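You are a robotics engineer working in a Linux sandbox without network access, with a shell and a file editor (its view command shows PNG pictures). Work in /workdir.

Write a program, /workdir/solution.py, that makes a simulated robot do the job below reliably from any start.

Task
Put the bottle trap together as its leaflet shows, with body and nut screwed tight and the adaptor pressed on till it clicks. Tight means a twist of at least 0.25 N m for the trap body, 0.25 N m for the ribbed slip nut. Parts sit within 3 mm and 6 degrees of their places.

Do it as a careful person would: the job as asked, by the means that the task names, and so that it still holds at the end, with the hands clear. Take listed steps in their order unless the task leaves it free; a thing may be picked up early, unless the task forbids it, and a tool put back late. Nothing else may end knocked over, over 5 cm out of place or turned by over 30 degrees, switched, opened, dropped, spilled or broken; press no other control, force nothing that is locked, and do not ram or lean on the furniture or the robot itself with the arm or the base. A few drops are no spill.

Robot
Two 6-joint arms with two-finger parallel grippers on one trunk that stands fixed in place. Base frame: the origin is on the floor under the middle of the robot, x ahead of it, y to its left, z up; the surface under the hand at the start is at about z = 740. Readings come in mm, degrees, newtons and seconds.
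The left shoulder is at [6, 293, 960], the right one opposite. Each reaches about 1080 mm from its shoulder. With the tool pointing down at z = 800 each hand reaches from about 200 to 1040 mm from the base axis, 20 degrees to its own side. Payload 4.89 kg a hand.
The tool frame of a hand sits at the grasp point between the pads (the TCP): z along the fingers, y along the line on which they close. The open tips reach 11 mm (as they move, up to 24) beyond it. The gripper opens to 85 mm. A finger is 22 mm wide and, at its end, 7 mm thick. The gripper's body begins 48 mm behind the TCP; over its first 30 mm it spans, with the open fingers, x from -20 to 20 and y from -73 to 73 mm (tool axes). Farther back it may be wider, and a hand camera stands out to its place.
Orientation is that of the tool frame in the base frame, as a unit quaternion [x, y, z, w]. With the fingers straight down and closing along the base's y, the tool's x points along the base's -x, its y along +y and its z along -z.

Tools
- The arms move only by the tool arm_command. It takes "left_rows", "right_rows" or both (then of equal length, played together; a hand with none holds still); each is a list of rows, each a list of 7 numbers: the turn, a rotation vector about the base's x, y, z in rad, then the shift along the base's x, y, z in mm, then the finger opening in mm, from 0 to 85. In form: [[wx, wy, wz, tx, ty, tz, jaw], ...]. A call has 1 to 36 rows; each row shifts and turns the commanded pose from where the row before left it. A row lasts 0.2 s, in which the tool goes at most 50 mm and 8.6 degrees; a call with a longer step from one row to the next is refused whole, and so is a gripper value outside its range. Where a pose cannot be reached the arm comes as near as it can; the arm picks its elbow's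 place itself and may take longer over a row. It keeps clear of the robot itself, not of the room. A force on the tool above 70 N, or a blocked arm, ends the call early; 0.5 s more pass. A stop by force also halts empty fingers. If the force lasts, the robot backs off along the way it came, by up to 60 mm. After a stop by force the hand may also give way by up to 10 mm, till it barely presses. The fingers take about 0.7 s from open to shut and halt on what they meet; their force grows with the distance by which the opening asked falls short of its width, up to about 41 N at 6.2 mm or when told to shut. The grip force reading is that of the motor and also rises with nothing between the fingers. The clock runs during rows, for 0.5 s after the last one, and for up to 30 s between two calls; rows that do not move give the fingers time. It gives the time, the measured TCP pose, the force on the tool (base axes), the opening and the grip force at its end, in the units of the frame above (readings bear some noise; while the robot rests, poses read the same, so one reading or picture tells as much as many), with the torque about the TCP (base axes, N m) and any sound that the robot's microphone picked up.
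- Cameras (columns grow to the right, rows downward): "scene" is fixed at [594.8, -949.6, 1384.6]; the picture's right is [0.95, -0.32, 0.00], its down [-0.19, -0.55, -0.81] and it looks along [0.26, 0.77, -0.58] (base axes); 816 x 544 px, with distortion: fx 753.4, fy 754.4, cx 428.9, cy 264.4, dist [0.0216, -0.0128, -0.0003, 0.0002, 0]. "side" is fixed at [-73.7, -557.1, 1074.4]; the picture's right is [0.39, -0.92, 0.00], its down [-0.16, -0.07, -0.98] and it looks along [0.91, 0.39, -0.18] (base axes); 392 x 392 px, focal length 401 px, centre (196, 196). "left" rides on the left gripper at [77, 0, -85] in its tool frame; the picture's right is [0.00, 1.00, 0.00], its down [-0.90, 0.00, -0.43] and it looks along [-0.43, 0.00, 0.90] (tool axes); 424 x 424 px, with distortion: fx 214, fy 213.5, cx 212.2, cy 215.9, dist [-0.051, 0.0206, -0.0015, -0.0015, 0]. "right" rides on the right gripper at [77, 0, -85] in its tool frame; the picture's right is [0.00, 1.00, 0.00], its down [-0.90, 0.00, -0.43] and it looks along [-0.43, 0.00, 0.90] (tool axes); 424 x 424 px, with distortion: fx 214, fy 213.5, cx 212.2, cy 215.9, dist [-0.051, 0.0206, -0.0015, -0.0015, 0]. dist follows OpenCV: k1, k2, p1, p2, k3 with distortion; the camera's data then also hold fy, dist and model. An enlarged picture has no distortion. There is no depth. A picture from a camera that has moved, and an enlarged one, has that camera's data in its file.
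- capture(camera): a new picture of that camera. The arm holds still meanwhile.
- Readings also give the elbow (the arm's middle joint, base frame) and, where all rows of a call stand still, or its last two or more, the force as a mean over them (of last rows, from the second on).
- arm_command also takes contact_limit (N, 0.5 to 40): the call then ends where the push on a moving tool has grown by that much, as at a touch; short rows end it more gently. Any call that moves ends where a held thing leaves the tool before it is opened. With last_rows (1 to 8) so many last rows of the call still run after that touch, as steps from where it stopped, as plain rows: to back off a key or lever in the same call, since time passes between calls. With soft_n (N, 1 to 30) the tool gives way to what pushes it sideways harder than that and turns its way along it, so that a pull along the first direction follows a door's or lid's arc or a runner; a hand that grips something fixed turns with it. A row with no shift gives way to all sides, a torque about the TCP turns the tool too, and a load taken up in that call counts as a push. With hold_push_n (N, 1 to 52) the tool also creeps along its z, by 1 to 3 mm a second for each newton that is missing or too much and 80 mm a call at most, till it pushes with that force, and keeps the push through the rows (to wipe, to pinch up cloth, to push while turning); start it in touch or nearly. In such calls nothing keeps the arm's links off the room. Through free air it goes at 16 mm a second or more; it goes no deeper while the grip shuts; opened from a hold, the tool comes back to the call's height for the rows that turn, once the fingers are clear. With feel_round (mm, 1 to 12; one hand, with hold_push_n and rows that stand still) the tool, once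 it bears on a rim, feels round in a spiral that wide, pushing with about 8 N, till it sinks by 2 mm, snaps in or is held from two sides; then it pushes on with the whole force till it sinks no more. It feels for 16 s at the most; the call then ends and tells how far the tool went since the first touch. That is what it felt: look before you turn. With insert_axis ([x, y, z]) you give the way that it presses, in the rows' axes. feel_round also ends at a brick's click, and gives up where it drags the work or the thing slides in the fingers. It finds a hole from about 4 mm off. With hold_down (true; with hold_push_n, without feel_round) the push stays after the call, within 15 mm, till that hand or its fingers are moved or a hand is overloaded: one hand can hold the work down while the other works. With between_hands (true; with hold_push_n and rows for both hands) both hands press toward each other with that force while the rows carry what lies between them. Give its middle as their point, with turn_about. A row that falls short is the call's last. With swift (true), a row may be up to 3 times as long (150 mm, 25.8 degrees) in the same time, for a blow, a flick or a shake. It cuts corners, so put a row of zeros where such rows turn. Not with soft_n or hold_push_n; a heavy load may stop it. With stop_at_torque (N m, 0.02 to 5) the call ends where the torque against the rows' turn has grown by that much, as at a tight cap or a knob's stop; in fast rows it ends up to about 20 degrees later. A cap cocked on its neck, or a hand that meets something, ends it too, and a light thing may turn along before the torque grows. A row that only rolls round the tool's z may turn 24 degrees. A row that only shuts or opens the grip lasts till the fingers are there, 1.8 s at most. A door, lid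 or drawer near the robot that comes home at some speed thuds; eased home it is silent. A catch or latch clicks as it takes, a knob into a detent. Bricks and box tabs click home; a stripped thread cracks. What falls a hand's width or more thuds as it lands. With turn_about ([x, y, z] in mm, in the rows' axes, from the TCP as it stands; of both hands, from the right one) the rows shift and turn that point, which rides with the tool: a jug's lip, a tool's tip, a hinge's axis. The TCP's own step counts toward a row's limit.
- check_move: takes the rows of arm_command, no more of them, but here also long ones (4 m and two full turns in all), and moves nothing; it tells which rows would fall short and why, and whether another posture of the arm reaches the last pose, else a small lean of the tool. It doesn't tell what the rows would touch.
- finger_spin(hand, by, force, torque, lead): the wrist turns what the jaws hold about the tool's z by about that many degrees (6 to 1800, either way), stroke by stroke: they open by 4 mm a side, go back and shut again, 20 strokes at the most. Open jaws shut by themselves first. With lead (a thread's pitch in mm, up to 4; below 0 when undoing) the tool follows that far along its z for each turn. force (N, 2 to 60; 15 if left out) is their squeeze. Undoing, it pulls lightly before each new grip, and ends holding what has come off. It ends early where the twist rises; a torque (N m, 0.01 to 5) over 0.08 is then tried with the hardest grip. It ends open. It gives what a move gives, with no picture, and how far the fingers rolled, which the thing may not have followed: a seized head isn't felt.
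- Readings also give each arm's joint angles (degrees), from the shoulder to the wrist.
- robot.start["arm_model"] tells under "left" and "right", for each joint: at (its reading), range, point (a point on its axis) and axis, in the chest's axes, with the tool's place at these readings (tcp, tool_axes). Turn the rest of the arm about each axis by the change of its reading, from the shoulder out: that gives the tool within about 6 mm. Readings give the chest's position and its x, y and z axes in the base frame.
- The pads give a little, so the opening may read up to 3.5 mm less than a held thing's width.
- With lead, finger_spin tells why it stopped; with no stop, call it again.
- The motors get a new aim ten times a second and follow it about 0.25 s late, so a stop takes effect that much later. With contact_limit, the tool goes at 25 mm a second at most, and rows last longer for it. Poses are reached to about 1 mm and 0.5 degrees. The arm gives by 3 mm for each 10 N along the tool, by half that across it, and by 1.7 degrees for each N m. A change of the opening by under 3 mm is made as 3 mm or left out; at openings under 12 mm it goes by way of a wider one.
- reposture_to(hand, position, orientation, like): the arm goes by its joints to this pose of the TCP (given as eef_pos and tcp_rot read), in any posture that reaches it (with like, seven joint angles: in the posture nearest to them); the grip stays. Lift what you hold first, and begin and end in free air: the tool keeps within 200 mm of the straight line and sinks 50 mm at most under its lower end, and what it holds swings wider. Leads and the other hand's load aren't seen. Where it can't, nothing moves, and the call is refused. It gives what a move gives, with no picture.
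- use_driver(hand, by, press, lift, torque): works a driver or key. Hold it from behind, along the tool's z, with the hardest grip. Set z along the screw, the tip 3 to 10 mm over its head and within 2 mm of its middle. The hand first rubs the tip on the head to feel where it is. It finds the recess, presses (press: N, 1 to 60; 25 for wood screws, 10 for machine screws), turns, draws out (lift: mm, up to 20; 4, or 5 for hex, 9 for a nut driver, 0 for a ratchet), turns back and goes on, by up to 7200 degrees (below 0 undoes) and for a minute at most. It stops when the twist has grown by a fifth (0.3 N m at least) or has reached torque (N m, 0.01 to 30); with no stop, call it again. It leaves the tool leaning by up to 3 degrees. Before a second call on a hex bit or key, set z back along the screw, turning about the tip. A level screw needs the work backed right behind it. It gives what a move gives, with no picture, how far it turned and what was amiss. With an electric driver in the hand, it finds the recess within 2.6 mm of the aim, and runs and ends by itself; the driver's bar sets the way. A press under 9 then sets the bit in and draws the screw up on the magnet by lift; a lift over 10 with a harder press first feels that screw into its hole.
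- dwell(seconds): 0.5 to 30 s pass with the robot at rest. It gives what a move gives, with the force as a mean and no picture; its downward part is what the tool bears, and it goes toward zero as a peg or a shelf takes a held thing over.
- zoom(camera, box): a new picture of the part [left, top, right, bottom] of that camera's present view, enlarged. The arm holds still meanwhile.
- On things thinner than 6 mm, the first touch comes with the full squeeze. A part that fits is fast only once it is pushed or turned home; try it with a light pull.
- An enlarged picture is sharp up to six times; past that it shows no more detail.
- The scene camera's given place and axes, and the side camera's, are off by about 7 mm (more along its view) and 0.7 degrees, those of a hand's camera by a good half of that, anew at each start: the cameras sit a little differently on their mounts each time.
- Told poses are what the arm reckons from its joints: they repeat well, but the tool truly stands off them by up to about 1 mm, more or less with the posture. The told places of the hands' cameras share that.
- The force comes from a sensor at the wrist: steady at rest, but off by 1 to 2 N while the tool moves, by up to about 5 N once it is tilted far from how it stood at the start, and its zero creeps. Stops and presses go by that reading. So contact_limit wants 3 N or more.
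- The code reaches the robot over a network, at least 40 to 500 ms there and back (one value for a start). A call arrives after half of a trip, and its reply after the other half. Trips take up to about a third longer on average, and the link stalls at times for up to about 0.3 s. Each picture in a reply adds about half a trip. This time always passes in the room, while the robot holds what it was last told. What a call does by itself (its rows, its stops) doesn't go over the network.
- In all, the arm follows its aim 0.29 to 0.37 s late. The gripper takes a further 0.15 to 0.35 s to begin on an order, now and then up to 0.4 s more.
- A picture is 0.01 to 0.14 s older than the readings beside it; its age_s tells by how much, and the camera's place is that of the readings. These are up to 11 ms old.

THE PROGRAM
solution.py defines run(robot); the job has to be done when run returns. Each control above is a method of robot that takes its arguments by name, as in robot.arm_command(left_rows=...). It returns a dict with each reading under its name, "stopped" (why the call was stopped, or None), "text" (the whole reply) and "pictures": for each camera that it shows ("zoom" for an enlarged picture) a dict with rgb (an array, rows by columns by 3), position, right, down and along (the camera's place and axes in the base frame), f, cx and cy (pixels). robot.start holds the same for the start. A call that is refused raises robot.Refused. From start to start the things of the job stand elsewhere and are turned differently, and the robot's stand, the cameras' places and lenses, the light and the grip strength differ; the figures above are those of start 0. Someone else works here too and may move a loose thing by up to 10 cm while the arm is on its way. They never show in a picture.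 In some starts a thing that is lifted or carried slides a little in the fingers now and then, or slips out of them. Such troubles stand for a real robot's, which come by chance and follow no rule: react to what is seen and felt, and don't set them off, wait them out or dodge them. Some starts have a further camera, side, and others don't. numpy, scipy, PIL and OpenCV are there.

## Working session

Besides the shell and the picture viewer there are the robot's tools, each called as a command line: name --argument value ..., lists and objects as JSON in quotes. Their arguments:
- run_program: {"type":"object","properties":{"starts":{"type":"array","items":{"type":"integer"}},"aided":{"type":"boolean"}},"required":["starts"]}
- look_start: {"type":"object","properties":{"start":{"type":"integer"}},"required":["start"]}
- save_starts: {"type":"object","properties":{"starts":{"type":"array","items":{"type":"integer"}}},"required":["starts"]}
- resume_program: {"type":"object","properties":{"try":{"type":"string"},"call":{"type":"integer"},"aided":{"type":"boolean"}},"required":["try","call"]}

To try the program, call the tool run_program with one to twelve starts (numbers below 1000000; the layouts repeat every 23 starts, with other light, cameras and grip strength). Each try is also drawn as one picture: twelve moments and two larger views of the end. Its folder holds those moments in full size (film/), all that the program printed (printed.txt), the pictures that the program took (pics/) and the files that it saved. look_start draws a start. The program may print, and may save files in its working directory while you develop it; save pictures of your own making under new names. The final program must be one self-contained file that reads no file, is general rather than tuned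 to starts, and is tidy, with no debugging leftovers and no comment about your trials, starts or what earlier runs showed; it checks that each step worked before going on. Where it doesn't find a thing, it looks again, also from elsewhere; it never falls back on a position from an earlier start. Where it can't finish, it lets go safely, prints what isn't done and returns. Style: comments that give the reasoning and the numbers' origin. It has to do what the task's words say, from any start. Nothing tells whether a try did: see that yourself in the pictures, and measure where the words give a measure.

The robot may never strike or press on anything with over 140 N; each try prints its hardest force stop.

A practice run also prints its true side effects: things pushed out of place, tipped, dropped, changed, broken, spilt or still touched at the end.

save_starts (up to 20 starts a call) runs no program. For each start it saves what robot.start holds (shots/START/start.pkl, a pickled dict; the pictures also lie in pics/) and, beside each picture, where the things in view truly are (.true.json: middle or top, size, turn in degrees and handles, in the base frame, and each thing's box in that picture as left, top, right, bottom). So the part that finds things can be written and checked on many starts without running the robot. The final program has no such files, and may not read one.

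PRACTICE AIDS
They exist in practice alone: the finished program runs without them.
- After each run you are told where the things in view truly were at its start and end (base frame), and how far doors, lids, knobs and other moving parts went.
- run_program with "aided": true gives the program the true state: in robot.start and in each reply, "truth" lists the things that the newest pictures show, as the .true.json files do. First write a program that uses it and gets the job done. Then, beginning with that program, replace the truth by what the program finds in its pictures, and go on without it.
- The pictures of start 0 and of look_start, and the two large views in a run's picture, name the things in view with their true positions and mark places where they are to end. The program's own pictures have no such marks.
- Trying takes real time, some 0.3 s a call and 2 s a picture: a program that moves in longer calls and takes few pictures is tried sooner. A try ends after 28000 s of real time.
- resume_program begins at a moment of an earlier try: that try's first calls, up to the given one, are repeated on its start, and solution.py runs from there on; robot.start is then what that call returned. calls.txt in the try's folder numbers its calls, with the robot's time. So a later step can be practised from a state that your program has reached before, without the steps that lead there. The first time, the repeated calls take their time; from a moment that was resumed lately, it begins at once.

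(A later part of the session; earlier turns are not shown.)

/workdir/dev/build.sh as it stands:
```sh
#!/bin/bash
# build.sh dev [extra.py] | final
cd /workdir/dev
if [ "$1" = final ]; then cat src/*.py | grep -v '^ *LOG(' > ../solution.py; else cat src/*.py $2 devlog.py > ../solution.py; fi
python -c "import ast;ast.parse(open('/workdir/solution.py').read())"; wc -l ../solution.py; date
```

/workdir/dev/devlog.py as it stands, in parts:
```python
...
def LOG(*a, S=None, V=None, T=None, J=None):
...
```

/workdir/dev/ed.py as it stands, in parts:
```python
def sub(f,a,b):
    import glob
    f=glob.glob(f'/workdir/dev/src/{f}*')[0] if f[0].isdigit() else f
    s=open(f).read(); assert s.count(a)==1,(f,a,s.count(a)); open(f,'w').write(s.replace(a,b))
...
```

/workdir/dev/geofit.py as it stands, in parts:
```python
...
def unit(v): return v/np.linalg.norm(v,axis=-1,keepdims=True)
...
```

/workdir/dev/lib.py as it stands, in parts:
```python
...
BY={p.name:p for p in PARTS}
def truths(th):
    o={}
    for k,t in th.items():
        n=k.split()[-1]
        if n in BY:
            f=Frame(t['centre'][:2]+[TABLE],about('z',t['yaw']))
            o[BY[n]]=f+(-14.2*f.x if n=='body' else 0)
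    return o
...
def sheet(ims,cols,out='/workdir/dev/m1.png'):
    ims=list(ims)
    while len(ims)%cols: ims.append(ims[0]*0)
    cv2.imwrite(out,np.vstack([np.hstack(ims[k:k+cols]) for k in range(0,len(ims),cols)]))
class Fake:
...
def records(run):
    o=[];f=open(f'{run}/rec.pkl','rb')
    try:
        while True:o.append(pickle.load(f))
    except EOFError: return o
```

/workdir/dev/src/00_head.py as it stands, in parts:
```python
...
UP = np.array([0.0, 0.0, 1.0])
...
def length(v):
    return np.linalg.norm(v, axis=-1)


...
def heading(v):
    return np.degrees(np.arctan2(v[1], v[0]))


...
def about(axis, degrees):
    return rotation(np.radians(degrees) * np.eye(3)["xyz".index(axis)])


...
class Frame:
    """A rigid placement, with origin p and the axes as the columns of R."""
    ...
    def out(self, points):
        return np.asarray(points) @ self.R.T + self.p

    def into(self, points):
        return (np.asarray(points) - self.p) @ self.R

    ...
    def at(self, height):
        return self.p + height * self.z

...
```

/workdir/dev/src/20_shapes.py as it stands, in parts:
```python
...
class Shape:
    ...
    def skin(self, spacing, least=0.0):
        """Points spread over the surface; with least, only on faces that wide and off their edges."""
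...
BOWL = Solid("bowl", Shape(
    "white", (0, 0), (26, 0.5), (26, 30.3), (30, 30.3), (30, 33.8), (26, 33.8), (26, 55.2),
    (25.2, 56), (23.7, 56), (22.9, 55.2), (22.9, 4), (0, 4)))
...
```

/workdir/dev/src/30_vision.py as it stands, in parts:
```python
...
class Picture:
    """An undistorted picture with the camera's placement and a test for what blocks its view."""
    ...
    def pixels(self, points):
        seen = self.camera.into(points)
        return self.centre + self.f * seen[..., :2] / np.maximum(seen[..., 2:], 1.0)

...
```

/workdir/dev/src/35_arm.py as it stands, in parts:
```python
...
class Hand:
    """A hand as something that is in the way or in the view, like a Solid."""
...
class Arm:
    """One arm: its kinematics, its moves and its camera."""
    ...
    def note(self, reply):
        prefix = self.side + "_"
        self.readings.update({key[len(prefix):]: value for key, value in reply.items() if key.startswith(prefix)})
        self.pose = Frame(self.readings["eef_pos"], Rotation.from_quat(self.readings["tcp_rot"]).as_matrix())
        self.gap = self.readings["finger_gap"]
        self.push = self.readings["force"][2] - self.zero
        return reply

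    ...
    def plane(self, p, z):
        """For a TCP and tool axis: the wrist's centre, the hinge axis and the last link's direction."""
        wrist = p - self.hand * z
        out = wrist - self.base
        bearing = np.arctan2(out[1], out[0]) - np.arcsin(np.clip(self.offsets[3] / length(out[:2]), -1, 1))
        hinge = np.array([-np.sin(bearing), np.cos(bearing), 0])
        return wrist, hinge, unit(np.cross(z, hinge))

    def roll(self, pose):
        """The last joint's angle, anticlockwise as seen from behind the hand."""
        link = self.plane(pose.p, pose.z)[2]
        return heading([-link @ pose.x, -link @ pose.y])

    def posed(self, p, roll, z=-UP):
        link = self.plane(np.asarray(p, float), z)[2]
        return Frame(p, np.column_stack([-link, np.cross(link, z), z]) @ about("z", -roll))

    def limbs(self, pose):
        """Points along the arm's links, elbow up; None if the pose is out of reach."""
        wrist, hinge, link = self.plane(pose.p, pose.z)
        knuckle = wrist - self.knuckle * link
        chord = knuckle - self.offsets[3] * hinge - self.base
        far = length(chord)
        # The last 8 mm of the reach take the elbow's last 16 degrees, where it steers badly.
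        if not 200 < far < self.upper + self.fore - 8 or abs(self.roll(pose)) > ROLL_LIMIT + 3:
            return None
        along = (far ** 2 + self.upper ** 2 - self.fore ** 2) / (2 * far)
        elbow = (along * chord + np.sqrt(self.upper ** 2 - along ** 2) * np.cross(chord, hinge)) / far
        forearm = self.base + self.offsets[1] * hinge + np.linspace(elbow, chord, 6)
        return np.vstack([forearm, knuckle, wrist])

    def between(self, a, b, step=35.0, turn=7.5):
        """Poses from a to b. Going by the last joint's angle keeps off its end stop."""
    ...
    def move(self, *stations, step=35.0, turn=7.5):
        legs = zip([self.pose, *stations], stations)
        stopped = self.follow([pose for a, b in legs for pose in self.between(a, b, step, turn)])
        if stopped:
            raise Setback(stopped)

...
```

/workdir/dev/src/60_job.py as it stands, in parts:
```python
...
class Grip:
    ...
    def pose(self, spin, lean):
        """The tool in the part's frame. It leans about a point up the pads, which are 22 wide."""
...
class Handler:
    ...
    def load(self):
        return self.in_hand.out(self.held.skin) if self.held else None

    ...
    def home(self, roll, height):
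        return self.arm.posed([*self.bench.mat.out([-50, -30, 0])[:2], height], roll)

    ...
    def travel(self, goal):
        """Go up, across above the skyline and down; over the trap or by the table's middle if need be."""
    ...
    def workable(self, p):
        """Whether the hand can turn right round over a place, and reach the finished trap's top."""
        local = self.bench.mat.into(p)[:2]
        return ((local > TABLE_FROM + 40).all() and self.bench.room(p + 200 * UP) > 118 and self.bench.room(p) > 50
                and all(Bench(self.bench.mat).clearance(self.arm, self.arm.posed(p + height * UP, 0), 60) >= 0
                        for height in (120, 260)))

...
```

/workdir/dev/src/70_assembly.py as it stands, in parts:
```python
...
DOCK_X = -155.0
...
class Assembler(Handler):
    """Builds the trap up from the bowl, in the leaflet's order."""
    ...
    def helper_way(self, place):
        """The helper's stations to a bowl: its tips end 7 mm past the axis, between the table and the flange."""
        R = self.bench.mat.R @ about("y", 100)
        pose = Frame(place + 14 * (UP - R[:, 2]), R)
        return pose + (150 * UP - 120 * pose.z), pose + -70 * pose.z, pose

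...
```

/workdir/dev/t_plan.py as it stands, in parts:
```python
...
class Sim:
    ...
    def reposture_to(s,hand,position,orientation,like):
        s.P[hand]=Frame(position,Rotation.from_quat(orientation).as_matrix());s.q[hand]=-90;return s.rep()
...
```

```bash
cd /workdir/dev; cat devlog.py lib.py x1.py t_plan.py ed.py; cat lg.sh
```

```text
import pickle as _pk, time as _time, traceback as _tb
np.set_printoptions(precision=2, suppress=True, linewidth=250)
_N = [0, 0]
def _fmt(x):
    if isinstance(x, (float, np.floating)): return '%.2f' % x
    if isinstance(x, tuple): return '(' + ' '.join(map(_fmt, x)) + ')'
    return ' '.join(str(x).split())
class _P(_pk.Pickler):
    def persistent_id(s, o):
        if isinstance(o, _Count): return 'robot'
        if isinstance(o, Solid): return o.name if o in PARTS else 'trap'
        if isinstance(o, type) and globals().get(o.__name__) is o: return 'class ' + o.__name__
        if getattr(o, '__name__', '') == '<lambda>': return 'lambda'
def _restore(path, robot, n):
    trap = joined(PARTS[:n]) if n > 1 else BOWL
    class U(_pk.Unpickler):
        def persistent_load(s, k):
            if k.startswith('class '): return globals()[k[6:]]
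            return {'robot': robot, 'trap': trap, 'lambda': lambda p: np.zeros(len(p), bool), **{p.name: p for p in PARTS}}[k]
    import io, base64, zlib
    j = U(io.BytesIO(zlib.decompress(base64.b64decode(path))) if len(path) > 500 else open(path, 'rb')).load(); _J[0] = j
    return j
def LOG(*a, S=None, V=None, T=None, J=None):
    if J is not None:
        _P(open('state%d_%d.pkl' % (_N[1], len(J.built)), 'wb')).dump(J)
        if str(a[0]).startswith('STATE'): return
    t = (' ' if str(a[0]).startswith(' ') else '') + ' '.join(map(_fmt, a))
    if S is not None and hasattr(S, 'reply'):
        r = S.reply
        t += ' | #%d t%.0f z%.1f F%s Tz%.2f g%.1f/%.0f %s %s' % (_N[1], r['time_s'], S.pose.p[2], S.readings['force'], S.readings['wrist_torque'][2], S.gap, S.readings['gripper_force'], (r['stopped'] or '').split('):')[-1][:28], {k: v for k, v in r.items() if not k.startswith(('left', 'right', 'chest', 'stopped')) and k not in ('text', 'truth', 'pictures', 'time_s', 'arm_model')} or '')
    if V is not None and V[1]:
        _N[0] += 1; p, s = V; t += ' v%d' % _N[0]
        _pk.dump(dict(rgb=(np.exp(p.log) - 20).round().clip(0, 255).astype('u1'), f=p.f, c=p.centre, cam=(p.camera.p, p.camera.R), name=s.solid.name, n=len(s.solid.pieces), frame=(s.frame.p, s.frame.R), tool=(_J[0].arm.pose.p, _J[0].arm.pose.R), gap=_J[0].arm.gap), open('v%d.pkl' % _N[0], 'wb'))
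    if T is not None and 'truth' in T[0].start:
        for x in T[0].capture(camera=_J[0].arm.side).get('truth') or []:
            if x['name'].split()[-1] in T[1:]: t += ' {%s %s y%s t%s %s}' % (x['name'].split()[-1], x['centre'][:2], x.get('yaw'), x.get('tilt'), x.get('foot_top_z'))
    with open('log.txt', 'a') as f: print(t.replace('.0,', ',').replace('.0]', ']'), file=f)
_J = [None]
_init = Handler.__init__
def _i(self, robot): _J[0] = self; _init(self, robot)
Handler.__init__ = _i
class _Count:
    def __init__(s, r): s._r = r
    def __getattr__(s, k):
        v = getattr(s._r, k)
        if k in ('arm_command', 'capture', 'zoom', 'dwell', 'check_move', 'finger_spin', 'reposture_to'):
            def f(**kw):
                _N[1] += 1
                r = v(**kw)
                with open('rec.pkl', 'ab') as o: _pk.dump((k, kw, r), o)
                return r
            return f
        return v
_run = run
def run(robot):
    with open('rec.pkl', 'wb') as o: _pk.dump(('start', {}, robot.start), o)
    try: _run(_Count(robot))
    except Exception: LOG('CRASH', _tb.format_exc()[-900:]); raise
    LOG('cpu', _time.process_time())
import glob,sys,time,pickle,os
os.environ['OPENBLAS_NUM_THREADS']='1'
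from common import load,loadpic,tframe
for _f in sorted(glob.glob('/workdir/dev/src/*.py')): exec(compile(open(_f).read(),_f,'exec'))
LOG=lambda *a,**k:None
np.set_printoptions(precision=2,suppress=True,linewidth=200)
BY={p.name:p for p in PARTS}
def truths(th):
    o={}
    for k,t in th.items():
        n=k.split()[-1]
        if n in BY:
            f=Frame(t['centre'][:2]+[TABLE],about('z',t['yaw']))
            o[BY[n]]=f+(-14.2*f.x if n=='body' else 0)
    return o
def overlay(pic,items,W=600,crop=True,sp=2):
    im=(np.exp(pic.log)-20).clip(0,255)[:,:,::-1]
    qs=[]
    for s,f in items:
        P,q,n=pic.trace(s,f,sp);qs.append((q,in_sight(pic,P,[x for x in items if x[0] is not s])))
    if crop and qs: a=np.vstack([q for q,_ in qs]);lo=a.min(0)-10;hi=a.max(0)+10
    else: lo=np.zeros(2);hi=pic.size
    k=W/(hi-lo).max();m=(lo+hi)/2
    im=cv2.warpAffine(im,np.array([[k,0,W/2-k*m[0]],[0,k,W/2-k*m[1]]]),(W,W),flags=cv2.INTER_CUBIC).clip(0,255)
    im=(255*(im/255.)**.65).astype(np.uint8)
    for q,ok in qs:
        for (u,v),o in zip(((q-m)*k+W/2).clip(-99,W+99),ok): cv2.circle(im,(int(u*16),int(v*16)),10,(0,255,255) if o else (0,0,255),-1,cv2.LINE_AA,4)
    return im
def sheet(ims,cols,out='/workdir/dev/m1.png'):
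    ims=list(ims)
    while len(ims)%cols: ims.append(ims[0]*0)
    cv2.imwrite(out,np.vstack([np.hstack(ims[k:k+cols]) for k in range(0,len(ims),cols)]))
class Fake:
    def __init__(s,start): s.start=start
def boxes_on(im,pic,pose,gap,k=1,n=7):
    for j,(lo,hi) in enumerate(zip(*hand_boxes(gap))):
        if j>=n: break
        for m in (1,-1):
            C=grid(*zip(lo,hi));q=pic.pixels(pose.out(C*[1,m,1]))*k
            for a in range(8):
                for b in (1,2,4):
                    if not a&b and not(lo[1]<0 and b!=2 and not a&2): cv2.line(im,tuple(q[a].astype(int)),tuple(q[a|b].astype(int)),[(0,255,255),(255,0,255),(0,255,0)][j%3],1,cv2.LINE_AA)
    return im
def loadv(run,n):
    d=pickle.load(open(f'{run}/v{n}.pkl','rb'));tool=Frame(*d['tool']);cam=Frame(*d['cam']);eye=tool.into(cam.p)
    pic=Picture(dict(rgb=d['rgb'],f=d['f'],cx=d['c'][0]+.5,cy=d['c'][1]+.5),cam,lambda P:Hand(d['gap']).hides(tool.into(P),eye))
    sol=BY.get(d['name']) or [j for j in (joined(PARTS[:k]) for k in range(2,9)) if len(j.pieces)==d['n']][0]
    return pic,sol,Frame(*d['frame']),tool,d['gap']
def records(run):
    o=[];f=open(f'{run}/rec.pkl','rb')
    try:
        while True:o.append(pickle.load(f))
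    except EOFError: return o

def run(robot):
    j = _restore('/workdir/runs/017_start3/state140_5.pkl', robot, 5); arm = j.arm
    def hover(off, op):
        f = j.things[WASHER]; p = arm.posed(f.p + UP * (3.5 + 24.2), 99); p = p + off * p.y
        arm.opening = 40; j.travel(p + 80 * UP)
        pic = arm.picture(surround(WASHER, f, 10)); s = j.bench.track(pic, WASHER, 10.); LOG('table', s.merit, s.support, V=(pic, s))
        j.things[WASHER] = s.frame; p = p + (s.frame.p - f.p) * [1, 1, 0]
        arm.opening = op; arm.move(p + 8 * UP); arm.feel(p + -6 * UP, step=2.); arm.shift(3.5 * UP); LOG('at', p.into(arm.pose.p), S=arm)
        return arm.pose.inverse() @ s.frame, arm.pose
    def see(tag, ih):
        f = arm.pose @ ih; pic = arm.picture(surround(WASHER, f, 6))
        s = Sighting(pic, WASHER, f, np.array([4, 4, 4, 5, 5, 5.]), pivot=5, reaches=(4, 3, 1.2, .5))
        LOG(tag, s.support, (arm.pose.inverse() @ s.frame).p, ih.p, np.degrees(s.frame.z @ arm.pose.R)[:2], S=arm, V=(pic, s), T=(robot, 'washer'))
    for off, op, gs in ((0, 0, 10.), (0, 0, 12.), (15, 17, 7.), (15, 17, 5.)):
        ih, p = hover(off, op)
        arm.fingers(gs); arm.move(arm.pose + 30 * UP, step=10.); see('%s %s' % (off, gs), ih)
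        arm.move(p, step=8.); arm.fingers(op); arm.move(p + 30 * UP)
"""kinematic dry run of the planner: t_plan.py [seed] [starts...]"""
from lib import *
import lib
seed=int(sys.argv[1]) if len(sys.argv)>1 else 0
class Sim:
    def __init__(s,d):
        s.start=d;s.P={a:Frame(d[a+'_eef_pos'],Rotation.from_quat(d[a+'_tcp_rot']).as_matrix()) for a in('left','right')};s.q={a:90 for a in s.P};s.g={a:85 for a in s.P};s.t=0
    def rep(s):
        r=dict(stopped=None,text='')
        for a,p in s.P.items(): r.update({a+'_eef_pos':p.p,a+'_tcp_rot':Rotation.from_matrix(p.R).as_quat(),a+'_finger_gap':s.g[a],a+'_force':[0,0,0],a+'_wrist_torque':[0,0,0],a+'_joint angles':[0,0,0,0,0,s.q[a],0]})
        return r
    def arm_command(s,**k):
        for a in s.P:
            for r in k.get(a+'_rows',[]):
                assert length(r[:3])<np.radians(8.6) or length(r[:2])<1e-6
                s.P[a]=Frame(s.P[a].p+r[3:6],rotation(r[:3])@s.P[a].R);s.t+=.2
                s.g[a]=r[6] if r[6]>0 else (52 if a==s.j.helper.side else s.w)
        s.t+=.8;return s.rep()
    def reposture_to(s,hand,position,orientation,like):
        s.P[hand]=Frame(position,Rotation.from_quat(orientation).as_matrix());s.q[hand]=-90;return s.rep()
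class Dry(Assembler):
    def glance(s): return list(s.things)
    def measure_held(s): return True
    def pick(s,solid,grip,pose):
        s.robot.w=grip.width
        if angle(pose.z,-UP)>1 or s.moving: o.append('%s%d'%(solid.name,round(angle(pose.z,-UP))))
        super().pick(solid,grip,pose)
    moving=False
    def rehome(s,*a):
        s.moving=True
        try: super().rehome(*a)
        finally: s.moving=False
    def travel(s,g):
        if s.moving and s.held: o.append('^')
        super().travel(g)
    def look_at_trap(s): pass
    def on_trap(s,p,part,**k):
        import types;return types.SimpleNamespace(frame=s.things[s.trap]+SEATS[part]*UP,support=1,merit=1,shown=1)
    def screw(s,p): s.arm.fingers(60);return True
    click=screw
Arm.picture=lambda *a:None
for st in map(int,sys.argv[2:]) if len(sys.argv)>2 else range(23):
    d,th=load(st);T=truths(th);r=Sim(d);j=r.j=Dry(r);j.things.update(T);t=time.time();o=[]
    rng=np.random.default_rng([seed,st])
    for _ in range(200 if seed else 0):
        p=PARTS[rng.integers(8)];f=j.things[p]+np.r_[rng.normal(size=2)*40,0]
        if (abs(j.bench.mat.into(f.p)[:2])<MAT_HALF).all() and length(f.p[:2])<1060 and all(length(f.p-g.p)>p.reach+q.reach+10 for q,g in j.bench.others(p)):
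            j.things[p]=f
            if rng.random()<.3: break
    try:
        j.helper.move(j.helper.posed([330,.36*j.helper.base[1],1100],0));j.travel(j.home(0,950));j.dock();o.append('dock%+d/%d r%d t%d'%(j.bench.mat.into(j.things[BOWL].p)[1],heading(j.helper.pose.z@j.bench.mat.R),j.helper.roll(j.helper.pose),j.bench.off_table(j.helper.limbs(j.helper.pose)).min()))
        for part in PARTS[1:]: j.add(part)
    except Setback as e: o.append('!!!!!! '+str(e))
    print(st,j.arm.side[0],*o,'| %.0fs cpu %.0f'%(r.t,time.time()-t),flush=True)
def sub(f,a,b):
    import glob
    f=glob.glob(f'/workdir/dev/src/{f}*')[0] if f[0].isdigit() else f
    s=open(f).read(); assert s.count(a)==1,(f,a,s.count(a)); open(f,'w').write(s.replace(a,b))
def cut(f,a,b,new):
    """replace from marker a up to (not including) marker b (None: end)"""
    import glob
    f=glob.glob(f'/workdir/dev/src/{f}*')[0]
    s=open(f).read(); assert s.count(a)==1,(a,s.count(a)); i=s.index(a); j=s.index(b,i+1) if b else len(s)
    open(f,'w').write(s[:i]+new+s[j:])
cd /workdir; date; R=$(ls -d runs/* | tail -1); cut -c1-330 $R/log.txt | sed 's/\.0\b//g' | awk '/^    /{printf "%s",$0;next}{printf "\n%s",$0}' | tr -s ' '
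```

```bash
cd /workdir/dev; python - <<'E'
from lib import *
R=records('../runs/021_start9')
for k in range(33,42):
    c,kw,r=R[k]
    print(k,c,{a:(len(b) if isinstance(b,list) else b) for a,b in kw.items()})
    if k in (36,37): print(r['text'][:1500])
E
```

```text
33 arm_command {'left_rows': 3}
34 arm_command {'left_rows': 4}
35 arm_command {'left_rows': 4}
36 capture {'camera': 'left'}
taken
37 arm_command {'right_rows': 33}
time_s: 87.5
left_eef_pos: [435.4, 266.5, 949.8]
left_tcp_rot: [0.793, 0.609, 0.001, 0.0]
left_force: [-0.3, 0.0, 0.0]
left_wrist_torque: [0.0, -0.04, -0.01]
left_finger_gap: 68.4
left_gripper_force: 0.0
left_joint angles: [3.0, -8.2, 0.0, 127.1, 118.9, 90.1, -101.9]
left_elbow: [-1.0, 416.0, 1380.8]
right_eef_pos: [308.2, 181.9, 962.4]
right_tcp_rot: [-0.187, 0.829, -0.117, 0.513]
right_force: [0.1, -0.9, -1.2]
right_wrist_torque: [0.02, -0.2, 0.13]
right_finger_gap: 70.3
right_gripper_force: 0.1
right_joint angles: [74.2, 33.9, 0.0, 103.9, 166.2, 149.6, 32.4]
right_elbow: [117.9, -190.0, 1313.0]
right hand out of reach, approached as far as the arm can: row 22 (row 22: the arm would meet the other arm; short by 9.0 mm and 2.0 degrees)
right joints allow a turn about the tool's z of: [0.0, -130.0]
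chest position: [0.0, -0.1, 960.0]
chest axes: [[1.0, 0.0, 0.0], [0.0, 1.0, 0.0001], [0.0, -0.0001, 1.0]]
38 capture {'camera': 'left'}
39 arm_command {'left_rows': 2}
40 capture {'camera': 'left'}
41 arm_command {'right_rows': 12}
```

```bash
cd /workdir/dev; cat > /tmp/aa.py <<'E'
import sys; sys.path.insert(0,'/workdir/dev')
from lib import *
R=records('../runs/021_start9')
rb=Fake(R[0][2]); L,Rr=Arm(rb,'left'),Arm(rb,'right')
L.note(R[37][2]);Rr.note(R[37][2])
print(L.limbs(L.pose),Rr.limbs(Rr.pose),L.hand,L.offsets,L.base)
a=L.pose.out(Hand(68).skin);b=Rr.pose.out(Hand(70).skin)
D=length(a[:,None]-b);i,j=np.unravel_index(D.argmin(),D.shape);print(D.min(),Hand(68).skin[i],Hand(70).skin[j])
print(L.pose.x,Rr.pose.x,Rr.pose.z)
print(length(L.limbs(L.pose)[:,None]-Rr.limbs(Rr.pose)).round())
E
python /tmp/aa.py
```

```text
[[  -1.46  416.07 1380.55]
 [  67.14  412.51 1342.77]
 [ 135.74  408.95 1304.99]
 [ 204.33  405.39 1267.21]
 [ 272.93  401.83 1229.43]
 [ 341.53  398.27 1191.65]
 [ 334.94  271.4  1191.65]
 [ 435.02  266.21 1191.8 ]] [[ 117.84 -190.29 1312.79]
 [ 132.21 -139.6  1254.75]
 [ 146.57  -88.9  1196.7 ]
 [ 160.94  -38.21 1138.66]
 [ 175.31   12.48 1080.61]
 [ 189.68   63.17 1022.56]
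 [  67.5    97.8  1022.56]
 [  91.49  182.41 1070.32]] 242.0 [-138.01   -7.01   -7.   -134.05] [ 60.  419.9 960. ]
61.52444284568928 [-20.  -73.  -20.9] [-11.    44.    16.49]
[0.26 0.97 0.  ] [-0.4  -0.43 -0.81] [ 0.9  -0.   -0.45]
[[622. 585. 557. 540. 533. 538. 484. 399.]
 [606. 563. 528. 504. 490. 489. 449. 357.]
 [600. 551. 510. 478. 457. 450. 426. 329.]
 [604. 550. 503. 464. 436. 421. 416. 318.]
 [618. 560. 508. 463. 428. 405. 421. 326.]
 [641. 581. 525. 475. 434. 405. 440. 352.]
 [524. 463. 407. 359. 324. 305. 361. 286.]
 [569. 510. 458. 413. 380. 361. 438. 374.]]
```

```bash
cd /workdir/dev; python - <<'E'
from ed import *
sub('35','''        forearm = self.base + self.offsets[1] * hinge + np.linspace(elbow, chord, 6)
        return np.vstack([forearm, knuckle, wrist])''','''        upper_arm = self.base + self.offsets[0] * hinge + np.linspace(0 * elbow, elbow, 6)
        forearm = self.base + self.offsets[1] * hinge + np.linspace(elbow, chord, 6)
        return np.vstack([upper_arm, forearm, knuckle, wrist])''')
E
cat > /tmp/aa.py <<'E'
import sys; sys.path.insert(0,'/workdir/dev')
from lib import *
for st in range(23):
    d,th=load(st);T=truths(th);j=Assembler(Fake(d));m=j.bench.mat
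    W=np.vstack([x for x in [j.arm.limbs(j.arm.posed(m.out([x,y,z]),0)) for x in(-184,0,184) for y in (-166,0,166) for z in (40,250)] if x is not None])
    o=[]
    for y in range(-135,136,45):
        p=m.out([DOCK_X,y,0]);pose=j.helper_way(p)[2];H=j.helper.limbs(pose)
        if H is None: o.append('  - ');continue
        H=np.vstack([H,pose.at(-160)])
        o.append('%3d%s'%(length(W[:,None]-H).min(),' ' if j.workable(p) else 'x'))
    print(st,j.arm.side[0],m.p[:2].round(),round(heading(m.x)),*o,'bowl',m.into(T[BOWL].p)[:2].round())
E
python /tmp/aa.py
```

```text
0 r [ 766. -278.] -46 252  254  258  268  260  258  265x bowl [ 5. 79.]
1 r [ 890. -234.] -45 259  254  257  268  280  291  308x bowl [-109.   34.]
2 r [ 878. -242.] -45 235  247  257  268  259  258  264x bowl [-11.  61.]
3 r [ 834. -338.] -46 257  251  254  264  257  255  261x bowl [ 16. -44.]
4 r [ 842. -202.] -45 221  237  258  270  261  260  266x bowl [-139. -120.]
5 r [ 798. -314.] -46 258  252  255  265  258  256  262x bowl [ 18. -72.]
6 r [ 802. -302.] -45 258  252  255  265  258  256  262x bowl [ -0. -68.]
7 r [ 774. -274.] -45 251  254  257  268  259  258  264x bowl [-137.  157.]
8 r [ 874. -238.] -45 234  246  257  268  259  258  264x bowl [-6. 36.]
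9 l [586. 398.] 0 173  163  166  180    -    -    -  bowl [ 88. -75.]
10 r [ 810. -314.] -44 257  251  253  263  257  255  261x bowl [ 60. -81.]
11 r [ 802. -306.] -45 258  252  255  265  258  256  262x bowl [ 4. 83.]
12 r [ 830. -202.] -45 222  238  259  269  261  260  267x bowl [175. -76.]
13 l [642. 354.] 0 207  193  189  195    -    -    -  bowl [119. 111.]
14 l [538. 346.] 0 181  166  161  165  178    -    -  bowl [150.  42.]
15 r [ 878. -166.] -45 261  257  261  273  280  291x 308x bowl [ 57. -92.]
16 l [694. 394.] 0 225  220  224    -    -    -    -  bowl [-137.  132.]
17 l [634. 346.] 0 207  191  185  190    -    -    -  bowl [123. -10.]
18 r [ 838. -266.] -45 249  253  256  267  259  257  263x bowl [-104.    2.]
19 r [ 874. -382.] -45 256  249  251  260  255  252  257x bowl [-144.   50.]
20 r [ 802. -310.] -45 258  252  255  265  258  256  262x bowl [ 15. -18.]
21 r [ 810. -306.] -45 257  252  255  265  258  256  262x bowl [ -89. -117.]
22 r [ 818. -242.] -44 241  251  257  268  259  258  264x bowl [-23.  71.]
```

```bash
cd /workdir; ls runs/021_start9 runs/021_start9/film | head -40; grep -l check_move runs/*/calls.txt
```

```text
runs/021_start9:
calls.txt
film
film.png
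log.txt
pics
printed.txt
rec.pkl
solution.py
state19_1.pkl
state37_1.pkl
state41_1.pkl
state45_1.pkl
state49_1.pkl
state53_1.pkl
v1.pkl
v2.pkl

runs/021_start9/film:
00_0s.png
01_7s.png
02_35s.png
03_42s.png
04_49s.png
05_56s.png
06_68s.png
07_74s.png
08_79s.png
09_88s.png
10_98s.png
11_102s.png
```

View /workdir/runs/021_start9/film/09_88s.png

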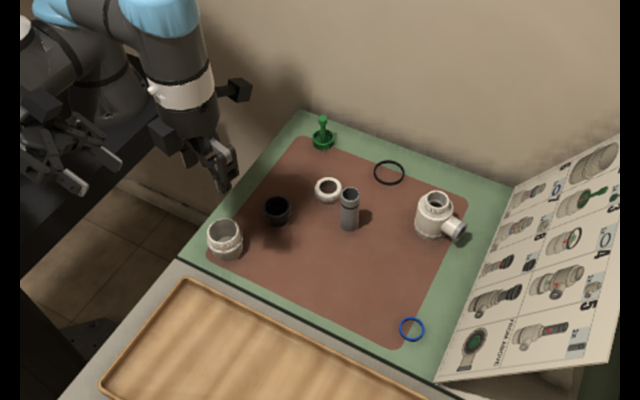

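```bash
cd /workdir/dev; cat > x2.py <<'E'

def run(robot):
    j = Assembler(robot); h = j.helper; m = j.bench.mat; high = 1100
    h.move(h.pose + UP * (high - h.pose.p[2]), h.posed([330, 0.36 * h.base[1], high], 0))
    j.travel(j.home(0, 950))
    first = True
    for y in (-135, -70, 0, 50):
        for yaw in (0, 20, 40):
            place = m.out([DOCK_X, y, 0]); R = m.R @ about('z', yaw) @ about('y', 100); pose = Frame(place + 14 * (UP - R[:, 2]), R)
            for back, side, up in ((50, 0, 100), (70, 0, 130), (70, 150, 130)):
                before = pose + -back * pose.z; above = before + (up * UP - side * m.y)
                P = [h.pose] + h.between(h.pose, above, 60, 15); n1 = len(P) - 1
                P += h.between(above, before, 50); n2 = len(P) - 1
                P += [pose]
                rows = [[*map(float, np.r_[Rotation.from_matrix(b.R @ a.R.T).as_rotvec(), b.p - a.p]), 70.] for a, b in zip(P, P[1:])]
                r = robot.check_move(**{h.side + '_rows': rows})
                if first: LOG('keys', {k: v for k, v in r.items() if k != 'pictures'}); first = False
                LOG(y, yaw, back, side, up, n1, n2, h.limbs(pose) is not None, r['text'][:230])
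E
./build.sh dev x2.py
```

```text
1520 ../solution.py
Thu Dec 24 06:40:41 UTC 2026
```

run_program --starts '[14]'

```text
start 14: the program ran to its end; ended at 25 s after 38 calls; force stops 0; side effects: none; picture: runs/022_start14/film.png
truly, at the start (base frame, mm): trap bowl middle [688.0, 388.0, 768.0], turned 18.0 degrees; scrap sieve middle [414.0, 385.0, 775.0], turned -168.0 degrees; bowl seal middle [513.0, 449.0, 743.0], turned -90.0 degrees; inlet tube middle [478.0, 348.0, 785.0], turned -36.0 degrees; tube washer middle [678.0, 536.0, 743.0], turned -51.0 degrees; trap body middle [382.0, 460.0, 780.0], turned 176.0 degrees; ribbed slip nut middle [549.0, 533.0, 752.0], turned -121.0 degrees; waste adaptor middle [458.0, 253.0, 758.0], turned -77.0 degrees; wooden linen tray middle [580.0, 30.0, 751.0], turned -90.0 degrees; hand towel middle [512.0, -183.0, 760.0], its own corners [[606.0, -142.0, 741.0], [519.0, -99.0, 741.0], [403.0, -292.0, 741.0], [510.0, -159.0, 768.0]], 24% lying open
truly, at the end (base frame, mm): trap bowl middle [688.0, 388.0, 768.0], turned 18.0 degrees; scrap sieve middle [414.0, 385.0, 775.0], turned -168.0 degrees; bowl seal middle [513.0, 449.0, 743.0], turned -90.0 degrees; inlet tube middle [478.0, 348.0, 785.0], turned -36.0 degrees; tube washer middle [678.0, 536.0, 743.0], turned -51.0 degrees; trap body middle [382.0, 460.0, 780.0], turned 176.0 degrees; ribbed slip nut middle [549.0, 533.0, 752.0], turned -121.0 degrees; waste adaptor middle [458.0, 253.0, 758.0], turned -77.0 degrees; wooden linen tray middle [580.0, 30.0, 751.0], turned -90.0 degrees; hand towel middle [512.0, -183.0, 760.0], its own corners [[606.0, -142.0, 741.0], [519.0, -99.0, 741.0], [403.0, -292.0, 741.0],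 [510.0, -159.0, 768.0]], 24% lying open; leaflet middle [884.0, 374.0, 873.0], turned -90.0 degrees
```

```bash
cd /workdir; cut -c1-260 runs/022_start14/log.txt
```

```text
keys {'stopped': None, 'text': 'right hand would fall short: row 13, 14, 15, 16, 17 (row 13: the arm would meet the other arm; short by 32.0 mm and 10.0 degrees; no clear posture reaches the last pose from here)', 'right hand would fall short': 'row 13, 14, 15
-135 0 50 0 100 14 16 True right hand would fall short: row 13, 14, 15, 16, 17 (row 13: the arm would meet the other arm; short by 32.0 mm and 10.0 degrees; no clear posture reaches the last pose from here)
-135 0 70 0 130 14 17 True right hand would fall short: row 12, 13, 14, 15, 16, 17, 18 (row 12: the arm would meet the other arm; short by 4.0 mm and 1.0 degrees; no clear posture reaches the last pose from here)
-135 0 70 150 130 12 16 True right hand would fall short: row 12, 13, 14, 15, 16, 17 (row 12: the arm would meet the robot's body; short by 22.0 mm and 13.0 degrees; no clear posture reaches the last pose from here)
-135 20 50 0 100 8 10 True right hand would fall short: row 8, 9, 10, 11 (row 8: the arm would meet the robot's body; short by 34.0 mm and 9.0 degrees; no clear posture reaches the last pose from here; it does with the tool turned by [10, -28, 0] degr
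-135 20 70 0 130 8 11 True right hand would fall short: row 8, 9, 10, 11, 12 (row 8: the arm would meet the robot's body; short by 12.0 mm and 4.0 degrees; no clear posture reaches the last pose from here; it does with the tool turned by [10, -28, 0]
-135 20 70 150 130 7 11 True right hand would fall short: row 7, 8, 9, 10, 11, 12 (row 7: the arm would meet the robot's body; short by 10.0 mm and 4.0 degrees; no clear posture reaches the last pose from here; it does with the tool turned by [10, -28, 0.
-135 40 50 0 100 7 9 True right hand would fall short: row 7, 8, 9, 10 (row 7: the arm would meet the robot's body; short by 36.0 mm and 7.0 degrees; no clear posture reaches the last pose from here; it does with the tool turned by [-5, 9, 10] degree
-135 40 70 0 130 7 10 True right hand would fall short: row 7, 8, 9, 10, 11 (row 7: the arm would meet the robot's body; short by 12.0 mm and 3.0 degrees; no clear posture reaches the last pose from here; it does with the tool turned by [-5, 9, 10] de
-135 40 70 150 130 6 10 True right hand would fall short: row 6, 7, 8, 9, 10, 11 (row 6: joint 4 at its end (1 is at the shoulder); short by 8.0 mm and 2.0 degrees; no clear posture reaches the last pose from here; it does with the tool turned by [-5, 9,
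-70 0 50 0 100 14 16 True right hand would fall short: row 11, 12, 13, 14, 15, 16, 17 (row 11: the arm would meet the other arm; short by 19.0 mm and 4.0 degrees; no clear posture reaches the last pose from here)
-70 0 70 0 130 14 17 True right hand would fall short: row 11, 12, 13, 14, 15, 16, 17, 18 (row 11: the arm would meet the other arm; short by 13.0 mm and 3.0 degrees; no clear posture reaches the last pose from here)
-70 0 70 150 130 12 16 True right hand would fall short: row 12, 13, 14, 15, 16, 17 (row 12: the arm would meet the robot's body; short by 27.0 mm and 15.0 degrees; no clear posture reaches the last pose from here)
-70 20 50 0 100 8 10 True right hand would fall short: row 8, 9, 10, 11 (row 8: the arm would meet the robot's body; short by 38.0 mm and 9.0 degrees; no clear posture reaches the last pose from here; it does with the tool turned by [10, -28, 0] degr
-70 20 70 0 130 8 11 True right hand would fall short: row 8, 9, 10, 11, 12 (row 8: the arm would meet the robot's body; short by 13.0 mm and 3.0 degrees; no clear posture reaches the last pose from here; it does with the tool turned by [10, -28, 0]
-70 20 70 150 130 8 12 True right hand would fall short: row 8, 9, 10, 11, 12, 13 (row 8: the arm would meet the robot's body; short by 10.0 mm and 3.0 degrees; no clear posture reaches the last pose from here; it does with the tool turned by [10, -28, 0
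-70 40 50 0 100 8 10 True right hand would fall short: row 8, 9, 10, 11 (row 8: the arm would meet the robot's body; short by 40.0 mm and 7.0 degrees; no clear posture reaches the last pose from here; it does with the tool turned by [-5, 9, 10] degre
-70 40 70 0 130 8 11 True right hand would fall short: row 8, 9, 10, 11, 12 (row 8: the arm would meet the robot's body; short by 13.0 mm and 3.0 degrees; no clear posture reaches the last pose from here; it does with the tool turned by [-5, 9, 10] d
-70 40 70 150 130 6 10 True right hand would fall short: row 6, 7, 8, 9, 10, 11 (row 6: the arm would meet the robot's body; short by 9.0 mm and 3.0 degrees; no clear posture reaches the last pose from here; it does with the tool turned by [-5, 9, 10]
0 0 50 0 100 14 16 True right hand would fall short: row 10, 11, 12, 13, 14, 15, 16, 17 (row 10: the arm would meet the other arm; short by 12.0 mm and 2.0 degrees; no clear posture reaches the last pose from here)
0 0 70 0 130 14 17 True right hand would fall short: row 10, 11, 12, 13, 14, 15, 16, 17, 18 (row 10: the arm would meet the other arm; short by 7.0 mm and 1.0 degrees; no clear posture reaches the last pose from here)
0 0 70 150 130 12 16 True right hand would fall short: row 11, 12, 13, 14, 15, 16, 17 (row 11: the arm would meet the other arm; short by 13.0 mm and 4.0 degrees; no clear posture reaches the last pose from here)
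0 20 50 0 100 9 11 True right hand would fall short: row 8, 9, 10, 11, 12 (row 8: the arm would meet the other arm; short by 31.0 mm and 6.0 degrees; no clear posture reaches the last pose from here)
0 20 70 0 130 9 12 True right hand would fall short: row 8, 9, 10, 11, 12, 13 (row 8: the arm would meet the other arm; short by 29.0 mm and 6.0 degrees; no clear posture reaches the last pose from here)
0 20 70 150 130 8 12 True right hand would fall short: row 8, 9, 10, 11, 12, 13 (row 8: the arm would meet the robot's body; short by 12.0 mm and 4.0 degrees; no clear posture reaches the last pose from here)
0 40 50 0 100 9 11 True right hand would fall short: row 9, 10, 11, 12 (row 9: the arm would meet the robot's body; short by 45.0 mm and 8.0 degrees; no clear posture reaches the last pose from here; it does with the tool turned by [-5, 9, 10] degr
0 40 70 0 130 9 12 True right hand would fall short: row 9, 10, 11, 12, 13 (row 9: the arm would meet the robot's body; short by 16.0 mm and 3.0 degrees; no clear posture reaches the last pose from here; it does with the tool turned by [-5, 9, 10]
0 40 70 150 130 6 10 True right hand would fall short: row 6, 7, 8, 9, 10, 11 (row 6: the arm would meet the robot's body; short by 11.0 mm and 3.0 degrees; no clear posture reaches the last pose from here; it does with the tool turned by [-5, 9, 10]
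50 0 50 0 100 14 16 True right hand would fall short: row 10, 11, 12, 13, 14, 15, 16, 17 (row 10: the arm would meet the other arm; short by 37.0 mm and 6.0 degrees; no clear posture reaches the last pose from here)
50 0 70 0 130 14 17 True right hand would fall short: row 10, 11, 12, 13, 14, 15, 16, 17, 18 (row 10: the arm would meet the other arm; short by 40.0 mm and 6.0 degrees; no clear posture reaches the last pose from here)
50 0 70 150 130 14 18 True right hand would fall short: row 12, 13, 14, 15, 16, 17, 18, 19 (row 12: the arm would meet the other arm; short by 29.0 mm and 7.0 degrees; no clear posture reaches the last pose from here)
50 20 50 0 100 10 12 True right hand would fall short: row 8, 9, 10, 11, 12, 13 (row 8: the arm would meet the other arm; short by 22.0 mm and 3.0 degrees; no clear posture reaches the last pose from here)
50 20 70 0 130 10 13 True right hand would fall short: row 8, 9, 10, 11, 12, 13, 14 (row 8: the arm would meet the other arm; short by 16.0 mm and 3.0 degrees; no clear posture reaches the last pose from here)
50 20 70 150 130 8 12 True right hand would fall short: row 8, 9, 10, 11, 12, 13 (row 8: the arm would meet the robot's body; short by 12.0 mm and 3.0 degrees; no clear posture reaches the last pose from here)
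50 40 50 0 100 10 12 True right hand would fall short: row 10, 11, 12, 13 (row 10: the arm would meet the robot's body; short by 49.0 mm and 7.0 degrees; no clear posture reaches the last pose from here; it does with the tool turned by [-5, 9, 10] de
50 40 70 0 130 9 12 True right hand would fall short: row 9, 10, 11, 12, 13 (row 9: the arm would meet the robot's body; short by 16.0 mm and 3.0 degrees; no clear posture reaches the last pose from here; it does with the tool turned by [-5, 9, 10]
50 40 70 150 130 7 11 True right hand would fall short: row 7, 8, 9, 10, 11, 12 (row 7: the arm would meet the robot's body; short by 13.0 mm and 3.0 degrees; no clear posture reaches the last pose from here; it does with the tool turned by [-5, 9, 10.0
cpu 1.90
```

```bash
cd /workdir/dev; python - <<'E'
from lib import *
ims=[]
for st in (9,13,14,16,17,1):
    d,th=load(st);p=Picture(d['pictures']['scene']);j=Assembler(Fake(d));m=j.bench.mat
    im=np.ascontiguousarray((np.exp(p.log)-20).clip(0,255)[:,:,::-1].astype('u1'))
    q=p.pixels(m.out([[-221,-700,0],[-221,244,0]])).astype(int);cv2.line(im,tuple(q[0]),tuple(q[1]),(0,255,255),1)
    ims.append(cv2.resize(im,None,fx=.8,fy=.8))
    print(st,[(k,m.into(t['centre']).round().tolist(),t.get('size')) for k,t in th.items() if k.split()[-1] not in BY])
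sheet(ims,2)
E
```

```text
9 [('wooden linen tray', [44.0, -318.0, 11.0], [210.0, 440.0, 22.0]), ('hand towel', [-24.0, -531.0, 20.0], None)]
13 [('wooden linen tray', [38.0, -324.0, 11.0], [210.0, 440.0, 22.0]), ('hand towel', [-30.0, -536.0, 20.0], None)]
14 [('wooden linen tray', [42.0, -316.0, 11.0], [210.0, 440.0, 22.0]), ('hand towel', [-26.0, -529.0, 20.0], None)]
16 [('hand towel', [-32.0, -527.0, 20.0], None), ('wooden linen tray', [36.0, -314.0, 11.0], [210.0, 440.0, 22.0])]
17 [('wooden linen tray', [46.0, -316.0, 11.0], [210.0, 440.0, 22.0]), ('hand towel', [-22.0, -529.0, 20.0], None)]
1 [('wooden linen tray', [35.0, -334.0, 11.0], [210.0, 440.0, 22.0]), ('hand towel', [-33.0, -547.0, 20.0], None)]
```

View /workdir/dev/m1.png

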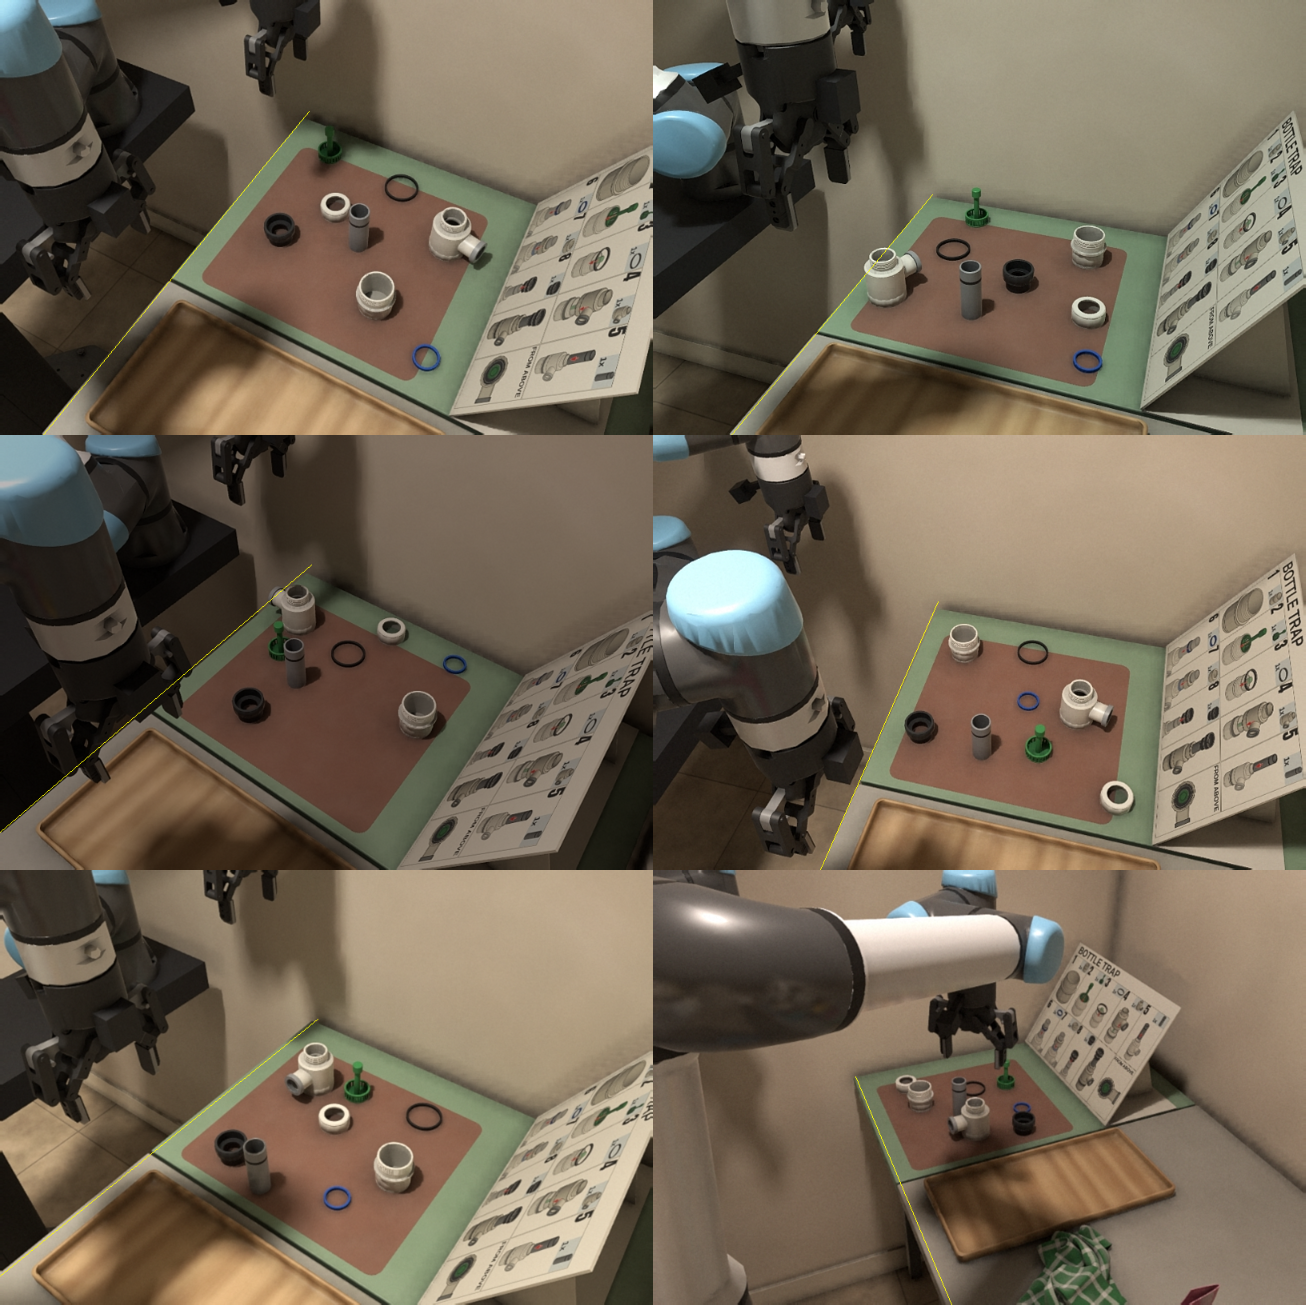

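```bash
cd /workdir/dev; python - <<'E'
from lib import *
for st,px in ((9,(190,88)),(9,(194,115)),(14,(237,528-435)),(14,(239,560-435)),(17,(207,963-870)),(17,(208,990-870))):
    d,th=load(st);p=Picture(d['pictures']['scene'])
    r=p.camera.R@np.r_[(np.array(px)/.8-p.centre)/p.f,1]
    print(st,[p.camera.p+r*(z-p.camera.p[2])/r[2] for z in (797,740)])
from ed import *
sub('35',"return wrist, hinge, unit(np.cross(z, hinge))","return wrist, hinge, self.wrist_way * unit(np.cross(z, hinge))")
sub('35','''        self.gap = self.readings["finger_gap"]
''','''        self.gap = self.readings["finger_gap"]
        self.wrist_way = np.sign(np.sin(np.radians(self.readings["joint angles"][5])))
''')
d,th=load(14);print(d['arm_model']['right']['range'],d['right_joint angles'])
E
cat > x2.py <<'E'

def run(robot):
    j = Assembler(robot); h = j.helper; m = j.bench.mat; high = 1100
    h.move(h.pose + UP * (high - h.pose.p[2]), h.posed([330, 0.36 * h.base[1], high], 0))
    j.travel(j.home(0, 950))
    q = list(h.readings['joint angles']); LOG(q)
    h.wrist_way = -1; g = h.posed([400, 0.36 * h.base[1], high], 0); q[4] -= 180; q[5] = -90; q[6] = 0
    try: r = h.note(robot.reposture_to(hand=h.side, position=g.p.tolist(), orientation=Rotation.from_matrix(g.R).as_quat().tolist(), like=q))
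    except robot.Refused as e: LOG('refused', e); return
    LOG(r['time_s'], h.readings['joint angles'], h.roll(h.pose), h.limbs(h.pose)[6], h.readings['elbow'])
    for x in (-160, -180):
      for y in (-130, -60):
        for pitch in (10, 18):
          o = []
          for yaw in (20, 30, 40, 50, 60):
            s = ''
            for flip in (0, 180):
                place = m.out([x, y, 0]); R = m.R @ about('z', yaw) @ about('y', 90 + pitch) @ about('z', flip); pose = Frame(place + 14 * (UP - R[:, 2]), R)
                before = pose + -40 * pose.z; above = before + 130 * UP
                P = [h.pose] + h.between(h.pose, above, 60, 15); n1 = len(P) - 1
                P += [before, pose]
                rows = [[*map(float, np.r_[Rotation.from_matrix(b.R @ a.R.T).as_rotvec(), b.p - a.p]), 70.] for a, b in zip(P, P[1:])]
                t = robot.check_move(**{h.side + '_rows': rows}).get('right hand would fall short')
                s += ' r%d:' % h.roll(pose) + ('ok' if not t else '%d..%d%s' % (int(t.split('(')[0].replace(',', ' ').split()[1]) - n1, int(t.split('(')[0].split()[-1]) - n1, 'B' if 'body' in t else 'A' if 'other arm' in t else 'J' + t.split('joint ')[1][0] if 'joint' in t else t[-80:]))
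            o.append('%d[%s]' % (yaw, s))
          LOG(x, y, pitch, *o)
E
./build.sh dev x2.py
```

```text
9 [array([163.33, 539.52, 797.  ]), array([112.74, 588.12, 740.  ])]
9 [array([215.23, 482.52, 797.  ]), array([168.51, 526.87, 740.  ])]
14 [array([172.39, 540.79, 797.  ]), array([113.3 , 594.97, 740.  ])]
14 [array([242.73, 468.9 , 797.  ]), array([189.28, 517.33, 740.  ])]
17 [array([151.06, 553.15, 797.  ]), array([ 75.95, 617.07, 740.  ])]
17 [array([225.43, 480.67, 797.  ]), array([156.75, 538.33, 740.  ])]
[[-170.0, 170.0], [-95.0, 112.0], [0.0, 0.0], [2.0, 164.0], [-66.0, 273.0], [-170.0, 170.0], [-175.0, 175.0]] [29.6, 23.0, 0.0, 77.9, 101.0, 90.0, 29.6]
1529 ../solution.py
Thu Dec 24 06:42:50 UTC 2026
```

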